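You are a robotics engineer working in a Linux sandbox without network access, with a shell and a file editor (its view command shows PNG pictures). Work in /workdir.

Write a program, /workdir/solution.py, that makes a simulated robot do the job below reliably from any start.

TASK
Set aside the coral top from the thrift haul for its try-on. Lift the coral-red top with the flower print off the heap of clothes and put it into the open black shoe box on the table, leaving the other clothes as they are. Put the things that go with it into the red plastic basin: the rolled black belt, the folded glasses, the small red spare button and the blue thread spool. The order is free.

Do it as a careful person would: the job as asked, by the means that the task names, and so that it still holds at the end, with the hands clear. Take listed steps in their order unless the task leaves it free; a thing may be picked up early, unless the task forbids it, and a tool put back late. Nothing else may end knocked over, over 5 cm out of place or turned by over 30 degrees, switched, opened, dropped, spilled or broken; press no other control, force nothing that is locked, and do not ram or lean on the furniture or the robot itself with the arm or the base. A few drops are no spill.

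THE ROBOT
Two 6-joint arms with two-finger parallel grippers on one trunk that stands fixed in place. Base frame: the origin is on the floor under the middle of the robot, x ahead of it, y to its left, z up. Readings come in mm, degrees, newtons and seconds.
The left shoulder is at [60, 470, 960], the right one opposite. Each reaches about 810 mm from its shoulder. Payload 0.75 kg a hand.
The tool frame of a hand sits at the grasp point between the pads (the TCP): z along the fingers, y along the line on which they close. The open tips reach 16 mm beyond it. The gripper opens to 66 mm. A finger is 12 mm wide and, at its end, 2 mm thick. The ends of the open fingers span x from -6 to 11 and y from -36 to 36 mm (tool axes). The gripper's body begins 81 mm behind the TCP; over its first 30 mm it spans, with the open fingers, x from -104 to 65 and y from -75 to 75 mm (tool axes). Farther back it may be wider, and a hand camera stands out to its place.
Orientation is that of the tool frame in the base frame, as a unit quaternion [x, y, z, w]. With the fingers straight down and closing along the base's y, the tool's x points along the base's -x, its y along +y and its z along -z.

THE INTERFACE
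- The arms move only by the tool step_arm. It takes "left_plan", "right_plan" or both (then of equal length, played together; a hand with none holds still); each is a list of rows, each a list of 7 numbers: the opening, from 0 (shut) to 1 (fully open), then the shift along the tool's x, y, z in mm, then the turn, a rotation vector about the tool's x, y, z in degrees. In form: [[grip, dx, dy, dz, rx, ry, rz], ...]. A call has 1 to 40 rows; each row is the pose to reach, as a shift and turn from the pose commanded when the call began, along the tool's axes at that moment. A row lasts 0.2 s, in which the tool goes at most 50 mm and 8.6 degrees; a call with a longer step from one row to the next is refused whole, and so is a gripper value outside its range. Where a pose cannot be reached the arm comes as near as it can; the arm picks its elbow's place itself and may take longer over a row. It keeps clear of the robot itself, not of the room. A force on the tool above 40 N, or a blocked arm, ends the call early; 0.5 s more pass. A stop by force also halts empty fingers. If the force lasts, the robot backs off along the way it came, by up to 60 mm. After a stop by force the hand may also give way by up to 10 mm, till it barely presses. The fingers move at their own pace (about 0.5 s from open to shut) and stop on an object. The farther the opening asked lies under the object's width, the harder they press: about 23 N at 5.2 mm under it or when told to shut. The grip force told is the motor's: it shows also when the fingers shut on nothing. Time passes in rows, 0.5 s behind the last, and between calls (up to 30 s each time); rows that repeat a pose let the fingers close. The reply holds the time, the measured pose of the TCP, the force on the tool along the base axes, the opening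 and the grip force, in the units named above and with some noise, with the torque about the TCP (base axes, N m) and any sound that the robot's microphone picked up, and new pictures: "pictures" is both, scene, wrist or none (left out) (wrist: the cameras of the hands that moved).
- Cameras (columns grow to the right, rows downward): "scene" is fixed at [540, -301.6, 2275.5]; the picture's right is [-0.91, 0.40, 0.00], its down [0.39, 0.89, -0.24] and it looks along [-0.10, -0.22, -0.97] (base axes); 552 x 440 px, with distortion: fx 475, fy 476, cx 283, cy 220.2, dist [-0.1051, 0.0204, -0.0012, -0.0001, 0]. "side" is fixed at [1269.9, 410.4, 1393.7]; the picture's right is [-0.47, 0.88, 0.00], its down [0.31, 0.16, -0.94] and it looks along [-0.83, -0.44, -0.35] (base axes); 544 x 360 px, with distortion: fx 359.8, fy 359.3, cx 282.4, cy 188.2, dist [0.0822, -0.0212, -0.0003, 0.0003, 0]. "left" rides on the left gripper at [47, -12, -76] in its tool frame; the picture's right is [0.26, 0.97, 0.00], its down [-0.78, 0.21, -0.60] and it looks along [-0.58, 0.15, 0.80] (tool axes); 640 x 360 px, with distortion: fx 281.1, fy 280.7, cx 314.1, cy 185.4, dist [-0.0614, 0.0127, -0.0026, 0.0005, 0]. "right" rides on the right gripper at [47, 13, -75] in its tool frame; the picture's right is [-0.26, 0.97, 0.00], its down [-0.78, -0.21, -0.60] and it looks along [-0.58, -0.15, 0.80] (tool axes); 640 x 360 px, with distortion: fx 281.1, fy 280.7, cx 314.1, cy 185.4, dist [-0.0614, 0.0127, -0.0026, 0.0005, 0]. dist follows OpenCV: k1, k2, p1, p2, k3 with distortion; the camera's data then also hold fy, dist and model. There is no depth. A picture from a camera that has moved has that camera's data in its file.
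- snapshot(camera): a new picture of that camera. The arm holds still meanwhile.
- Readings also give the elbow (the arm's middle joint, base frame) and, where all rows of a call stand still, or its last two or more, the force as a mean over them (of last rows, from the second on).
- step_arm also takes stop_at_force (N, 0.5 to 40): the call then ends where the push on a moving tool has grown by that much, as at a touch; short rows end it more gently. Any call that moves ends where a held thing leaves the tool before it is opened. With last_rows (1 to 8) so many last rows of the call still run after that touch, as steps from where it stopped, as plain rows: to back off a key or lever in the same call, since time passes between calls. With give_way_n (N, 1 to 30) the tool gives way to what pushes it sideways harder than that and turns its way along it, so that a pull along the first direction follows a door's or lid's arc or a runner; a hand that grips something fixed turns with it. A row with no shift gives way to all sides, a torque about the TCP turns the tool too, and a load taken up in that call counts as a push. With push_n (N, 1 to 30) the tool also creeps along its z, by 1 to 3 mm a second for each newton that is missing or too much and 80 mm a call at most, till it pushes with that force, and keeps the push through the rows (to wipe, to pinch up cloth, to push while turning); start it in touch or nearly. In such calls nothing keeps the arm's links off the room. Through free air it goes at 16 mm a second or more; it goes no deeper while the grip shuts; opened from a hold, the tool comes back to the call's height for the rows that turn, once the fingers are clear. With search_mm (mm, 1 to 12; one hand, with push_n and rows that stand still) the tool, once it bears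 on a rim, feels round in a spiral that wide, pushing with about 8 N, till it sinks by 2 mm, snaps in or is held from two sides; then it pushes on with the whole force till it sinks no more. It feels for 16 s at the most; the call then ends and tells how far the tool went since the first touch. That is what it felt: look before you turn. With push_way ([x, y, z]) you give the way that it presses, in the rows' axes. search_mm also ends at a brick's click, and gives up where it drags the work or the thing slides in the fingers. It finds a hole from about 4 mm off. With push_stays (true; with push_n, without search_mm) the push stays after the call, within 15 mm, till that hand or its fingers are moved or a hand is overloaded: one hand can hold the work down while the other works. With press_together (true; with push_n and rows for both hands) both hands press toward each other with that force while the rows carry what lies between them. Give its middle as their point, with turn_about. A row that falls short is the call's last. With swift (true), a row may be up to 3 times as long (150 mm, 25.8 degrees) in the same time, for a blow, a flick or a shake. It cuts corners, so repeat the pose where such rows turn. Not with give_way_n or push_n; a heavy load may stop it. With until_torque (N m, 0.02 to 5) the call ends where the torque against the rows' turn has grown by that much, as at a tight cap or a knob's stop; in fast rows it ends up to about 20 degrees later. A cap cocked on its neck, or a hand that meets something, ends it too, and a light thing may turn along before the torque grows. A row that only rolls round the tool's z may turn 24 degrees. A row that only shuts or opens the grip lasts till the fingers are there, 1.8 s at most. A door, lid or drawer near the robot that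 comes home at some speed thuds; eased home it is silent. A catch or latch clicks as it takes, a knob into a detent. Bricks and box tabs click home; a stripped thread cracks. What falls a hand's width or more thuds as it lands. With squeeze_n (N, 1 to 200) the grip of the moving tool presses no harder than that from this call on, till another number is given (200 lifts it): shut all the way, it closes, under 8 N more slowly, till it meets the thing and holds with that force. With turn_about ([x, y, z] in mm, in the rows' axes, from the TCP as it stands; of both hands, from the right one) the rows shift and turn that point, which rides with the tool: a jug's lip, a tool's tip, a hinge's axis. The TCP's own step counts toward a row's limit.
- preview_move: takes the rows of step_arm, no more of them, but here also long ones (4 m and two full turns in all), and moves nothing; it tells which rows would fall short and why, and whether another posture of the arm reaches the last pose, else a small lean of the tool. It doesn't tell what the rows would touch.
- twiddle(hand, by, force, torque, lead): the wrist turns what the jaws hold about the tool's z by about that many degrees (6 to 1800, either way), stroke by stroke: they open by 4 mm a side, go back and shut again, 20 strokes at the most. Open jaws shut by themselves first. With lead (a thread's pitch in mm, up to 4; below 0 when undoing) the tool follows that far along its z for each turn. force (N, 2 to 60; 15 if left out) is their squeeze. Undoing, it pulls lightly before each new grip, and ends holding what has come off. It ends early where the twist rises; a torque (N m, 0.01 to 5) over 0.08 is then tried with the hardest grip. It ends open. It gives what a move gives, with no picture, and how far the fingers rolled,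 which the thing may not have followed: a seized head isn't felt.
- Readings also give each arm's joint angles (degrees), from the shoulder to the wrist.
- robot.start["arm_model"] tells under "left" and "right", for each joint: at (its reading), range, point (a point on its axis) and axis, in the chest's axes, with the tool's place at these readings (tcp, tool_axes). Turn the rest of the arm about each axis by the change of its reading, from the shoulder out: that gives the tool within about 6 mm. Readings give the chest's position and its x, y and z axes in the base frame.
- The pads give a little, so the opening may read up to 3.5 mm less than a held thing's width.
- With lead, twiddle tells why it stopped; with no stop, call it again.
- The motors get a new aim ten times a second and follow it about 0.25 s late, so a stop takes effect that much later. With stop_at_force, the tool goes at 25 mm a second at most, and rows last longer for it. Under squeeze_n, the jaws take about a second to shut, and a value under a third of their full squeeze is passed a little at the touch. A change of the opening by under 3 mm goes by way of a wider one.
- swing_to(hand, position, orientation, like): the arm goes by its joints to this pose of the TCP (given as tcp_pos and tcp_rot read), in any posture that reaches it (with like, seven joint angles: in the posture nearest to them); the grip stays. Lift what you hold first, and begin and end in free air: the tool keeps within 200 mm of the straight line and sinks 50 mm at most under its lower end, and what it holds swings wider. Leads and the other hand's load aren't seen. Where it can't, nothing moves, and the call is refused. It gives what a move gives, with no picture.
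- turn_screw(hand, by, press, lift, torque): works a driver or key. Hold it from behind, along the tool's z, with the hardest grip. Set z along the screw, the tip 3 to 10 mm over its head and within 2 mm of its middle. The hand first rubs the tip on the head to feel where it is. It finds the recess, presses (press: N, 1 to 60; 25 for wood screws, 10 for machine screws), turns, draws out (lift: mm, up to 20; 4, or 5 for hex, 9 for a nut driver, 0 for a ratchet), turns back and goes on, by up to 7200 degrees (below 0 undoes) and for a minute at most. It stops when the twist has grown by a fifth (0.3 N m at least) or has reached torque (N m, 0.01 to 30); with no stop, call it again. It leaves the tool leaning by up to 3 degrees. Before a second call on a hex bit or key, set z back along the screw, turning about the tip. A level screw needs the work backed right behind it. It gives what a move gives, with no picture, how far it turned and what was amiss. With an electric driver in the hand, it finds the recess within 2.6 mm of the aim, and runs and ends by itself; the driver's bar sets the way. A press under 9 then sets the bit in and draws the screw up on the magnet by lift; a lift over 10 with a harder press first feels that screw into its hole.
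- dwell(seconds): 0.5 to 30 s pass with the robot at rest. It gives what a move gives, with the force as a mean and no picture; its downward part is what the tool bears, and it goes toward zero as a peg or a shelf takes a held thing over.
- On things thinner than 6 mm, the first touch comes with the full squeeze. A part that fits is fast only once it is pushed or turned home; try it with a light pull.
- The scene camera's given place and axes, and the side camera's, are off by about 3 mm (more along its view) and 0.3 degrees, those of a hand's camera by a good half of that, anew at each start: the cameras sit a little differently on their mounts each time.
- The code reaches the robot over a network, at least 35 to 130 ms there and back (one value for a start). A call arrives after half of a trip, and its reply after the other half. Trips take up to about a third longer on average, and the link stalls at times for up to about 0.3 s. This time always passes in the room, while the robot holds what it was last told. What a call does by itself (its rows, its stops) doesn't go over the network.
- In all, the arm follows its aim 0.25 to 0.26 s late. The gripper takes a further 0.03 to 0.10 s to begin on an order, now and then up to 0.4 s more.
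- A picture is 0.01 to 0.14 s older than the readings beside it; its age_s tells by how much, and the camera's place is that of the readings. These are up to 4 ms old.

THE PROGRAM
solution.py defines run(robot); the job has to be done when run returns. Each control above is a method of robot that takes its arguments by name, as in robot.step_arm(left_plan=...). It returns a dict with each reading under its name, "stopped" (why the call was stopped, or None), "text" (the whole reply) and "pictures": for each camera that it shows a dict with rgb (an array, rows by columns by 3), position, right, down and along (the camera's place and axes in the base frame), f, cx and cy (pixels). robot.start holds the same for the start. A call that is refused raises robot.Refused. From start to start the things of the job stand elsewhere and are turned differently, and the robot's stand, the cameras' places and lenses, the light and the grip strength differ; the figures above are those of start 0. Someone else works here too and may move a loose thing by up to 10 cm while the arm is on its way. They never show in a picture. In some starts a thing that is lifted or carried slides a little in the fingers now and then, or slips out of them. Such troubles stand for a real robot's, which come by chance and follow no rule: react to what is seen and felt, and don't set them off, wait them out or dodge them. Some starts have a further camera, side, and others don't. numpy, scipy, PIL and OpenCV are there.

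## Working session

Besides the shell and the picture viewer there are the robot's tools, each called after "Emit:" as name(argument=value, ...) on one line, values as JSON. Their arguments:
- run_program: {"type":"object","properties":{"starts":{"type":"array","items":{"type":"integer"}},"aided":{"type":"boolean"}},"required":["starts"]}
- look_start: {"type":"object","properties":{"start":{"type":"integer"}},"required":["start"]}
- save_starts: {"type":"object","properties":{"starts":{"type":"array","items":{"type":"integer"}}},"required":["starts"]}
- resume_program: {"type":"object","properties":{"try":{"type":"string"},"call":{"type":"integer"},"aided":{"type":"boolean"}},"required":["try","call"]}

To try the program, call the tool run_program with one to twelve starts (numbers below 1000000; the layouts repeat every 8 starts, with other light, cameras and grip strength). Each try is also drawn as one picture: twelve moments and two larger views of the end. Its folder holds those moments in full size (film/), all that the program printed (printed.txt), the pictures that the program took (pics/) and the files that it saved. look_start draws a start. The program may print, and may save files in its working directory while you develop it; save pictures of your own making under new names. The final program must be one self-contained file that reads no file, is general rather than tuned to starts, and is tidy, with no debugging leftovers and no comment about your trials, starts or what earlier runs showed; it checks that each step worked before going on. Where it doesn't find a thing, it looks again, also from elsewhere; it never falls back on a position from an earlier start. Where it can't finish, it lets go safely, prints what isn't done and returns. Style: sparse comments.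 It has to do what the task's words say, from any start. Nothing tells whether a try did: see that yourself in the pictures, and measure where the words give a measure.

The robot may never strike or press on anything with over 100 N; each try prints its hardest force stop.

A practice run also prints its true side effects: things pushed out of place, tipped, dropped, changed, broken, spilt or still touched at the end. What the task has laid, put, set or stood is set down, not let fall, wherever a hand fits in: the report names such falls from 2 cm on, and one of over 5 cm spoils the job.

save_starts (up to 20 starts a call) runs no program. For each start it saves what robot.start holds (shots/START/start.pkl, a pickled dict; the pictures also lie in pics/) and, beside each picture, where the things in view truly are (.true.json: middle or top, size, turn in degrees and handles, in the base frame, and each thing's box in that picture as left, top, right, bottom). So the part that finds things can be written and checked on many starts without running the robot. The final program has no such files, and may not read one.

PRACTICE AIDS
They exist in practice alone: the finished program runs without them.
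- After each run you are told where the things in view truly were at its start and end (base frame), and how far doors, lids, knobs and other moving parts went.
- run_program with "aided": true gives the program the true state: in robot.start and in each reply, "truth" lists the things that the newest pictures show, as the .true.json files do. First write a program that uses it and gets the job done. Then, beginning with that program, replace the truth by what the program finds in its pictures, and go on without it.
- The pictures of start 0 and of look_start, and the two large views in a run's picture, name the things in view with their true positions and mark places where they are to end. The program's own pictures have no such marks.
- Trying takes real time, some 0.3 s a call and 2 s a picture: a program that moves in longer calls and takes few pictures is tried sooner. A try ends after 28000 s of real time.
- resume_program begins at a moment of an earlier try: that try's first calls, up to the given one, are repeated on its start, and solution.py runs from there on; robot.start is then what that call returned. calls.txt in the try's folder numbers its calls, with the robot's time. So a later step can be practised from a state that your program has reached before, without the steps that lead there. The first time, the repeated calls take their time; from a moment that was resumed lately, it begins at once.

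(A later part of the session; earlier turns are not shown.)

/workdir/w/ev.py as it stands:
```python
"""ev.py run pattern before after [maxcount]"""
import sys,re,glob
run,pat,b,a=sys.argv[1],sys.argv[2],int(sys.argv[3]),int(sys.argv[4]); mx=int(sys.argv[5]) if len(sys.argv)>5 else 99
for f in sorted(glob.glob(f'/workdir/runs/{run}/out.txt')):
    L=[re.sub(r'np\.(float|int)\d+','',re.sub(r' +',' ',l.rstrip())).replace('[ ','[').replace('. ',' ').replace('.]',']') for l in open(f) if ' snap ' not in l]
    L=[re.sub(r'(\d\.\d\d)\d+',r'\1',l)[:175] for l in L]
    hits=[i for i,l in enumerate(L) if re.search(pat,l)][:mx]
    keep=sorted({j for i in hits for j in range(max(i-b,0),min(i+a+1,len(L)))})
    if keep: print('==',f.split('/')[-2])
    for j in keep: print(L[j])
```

View /tmp/m.png

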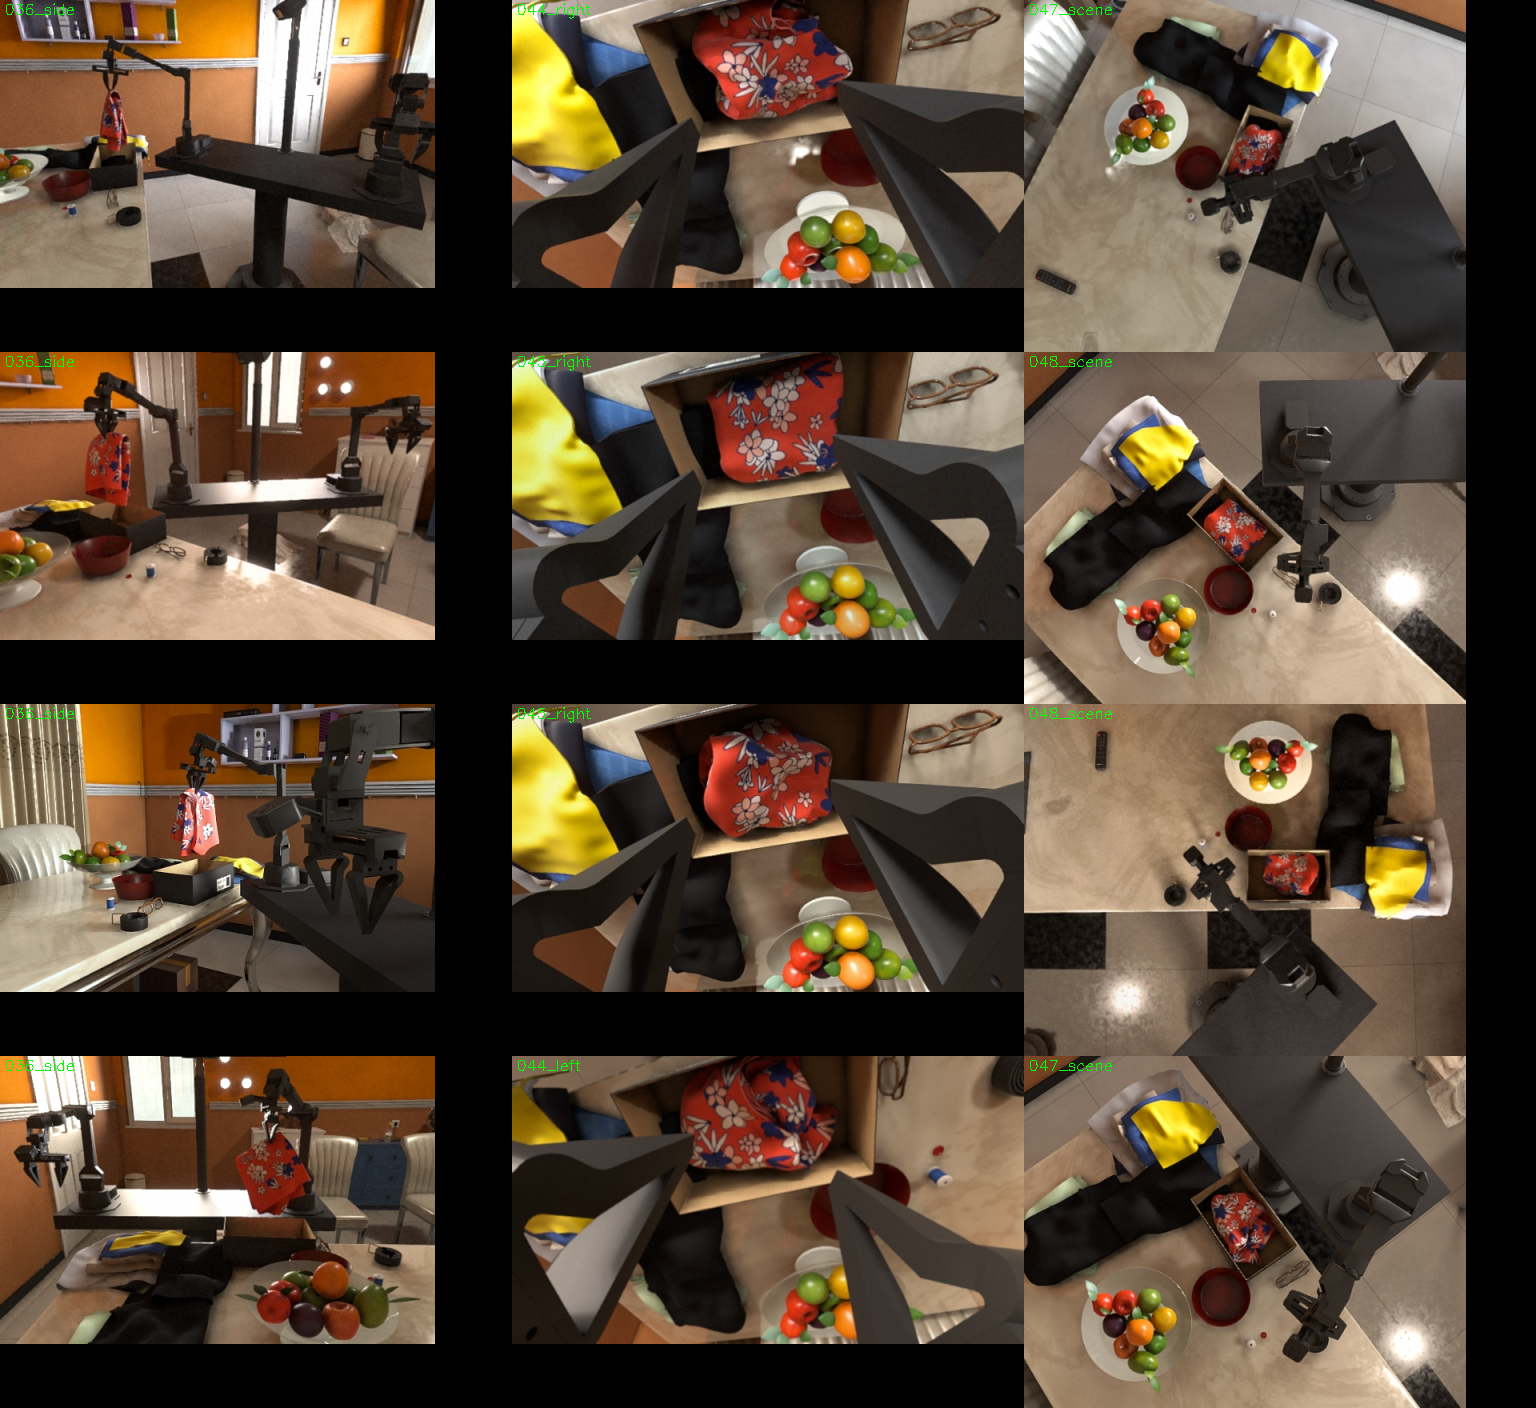

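```bash
cd /workdir && python3 w/ev.py '017_start7' '^touch' 5 5 1 | cut -c1-120; python3 w/ev.py '017_start7' 'STOP' 9 0 1 | cut -c1-120;  python3 w/ev.py '017_start7' 'gripped glasses' 1 3 3 | tail -5 | cut -c1-120
```

```text
== 017_start7
 #20 n3 t67 p=664,-634,795 miss=1.3,0.5,0.1 lag=-3,3,-2 F=-24,3,5 g=33.0/0
 #21 n3 t68 p=662,-634,784 miss=-0.2,0.5,-2.0 lag=-1,3,-2 F=-23,2,5 g=33.0/0
 #22 n2 t69 p=661,-633,781 miss=-1.1,1.0,-0.9 lag=-2,3,-2 F=-29,2,4 g=33.0/0
 #23 n2 t70 p=665,-633,781 miss=2.4,0.5,2.4 lag=-1,4,-0 F=-25,4,7 g=33.3/0
 #24 n3 t71 p=665,-634,781 miss=3.0,-0.2,3.2 lag=-6,4,-26 F=16,-1,-6 g=33.0/0
touch [3 -0.2 3.2]
at grip [3 -0.2 3.2]
 PEEK before grip button:[646, -578, 762] y30.0 t0 z[760.0, 764.0]
 #26 n1 t72 p=665,-634,782 miss= lag=-6,4,-25 F=10,-1,-6 g=20.1/0
 #27 n1 t74 p=665,-635,782 miss= lag=-6,4,-25 F=-6,0,-5 g=2.1/0
 PEEK gripped button:[646, -578, 762] y30.0 t0 z[760.0, 764.0]
== 017_start7
 #130 n3 t247 p=502,-500,819 miss=-0.2,0.2,0.2 lag=2,0,4 F=2,-0,6 g=66.0/0
 #131 n3 t248 p=501,-500,807 miss=-1.3,0.3,-0.4 lag=0,1,3 F=-3,0,6 g=66.0/0
 #132 n3 t249 p=501,-500,794 miss=-1.0,-0.1,-1.4 lag=-0,1,2 F=-9,1,4 g=66.0/0
 #133 n3 t250 p=505,-499,787 miss=2.9,1.2,2.0 lag=3,2,4 F=2,1,6 g=66.0/0
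 #134 n2 t251 p=502,-501,784 miss=-0.4,-1.0,-0.4 lag=2,1,3 F=2,1,4 g=66.0/0
at grip [-0.4 -1 -0.4]
 PEEK before grip glasses:[495, -498, 781] y135.0 t0 z[760.0, 801.0]
 #136 n1 t254 p=501,-501,783 miss= lag=1,1,2 F=4,-0,6 g=45.0/10
 PEEK gripped glasses:[496, -497, 781] y135.0 t3 z[760.0, 803.0]
 #138 n6 t255 p=500,-501,794 miss=-1.4,0.1,-34.0 lag=-7,2,-49 F=-3,0,4 g=40.5/10 STOP stopped in row 4 (right hand): the
 #150 n1 t276 p=503,-499,783 miss= lag=-1,-0,-1 F=-4,-1,3 g=41.1/10
 PEEK gripped glasses:[498, -493, 784] y135.0 t10 z[759.0, 808.0]
 #152 n6 t278 p=500,-498,822 miss=-2.6,1.2,-5.7 lag=-7,1,-21 F=1,2,-10 g=41.1/10
 PEEK lifted glasses:[495, -492, 823] y135.0 t11 z[798.0, 849.0]
 #154 n38 t286 p=571,-756,883 miss=-1.1,0.2,-0.3 lag=-1,2,-3 F=4,-2,5 g=41.1/10
```

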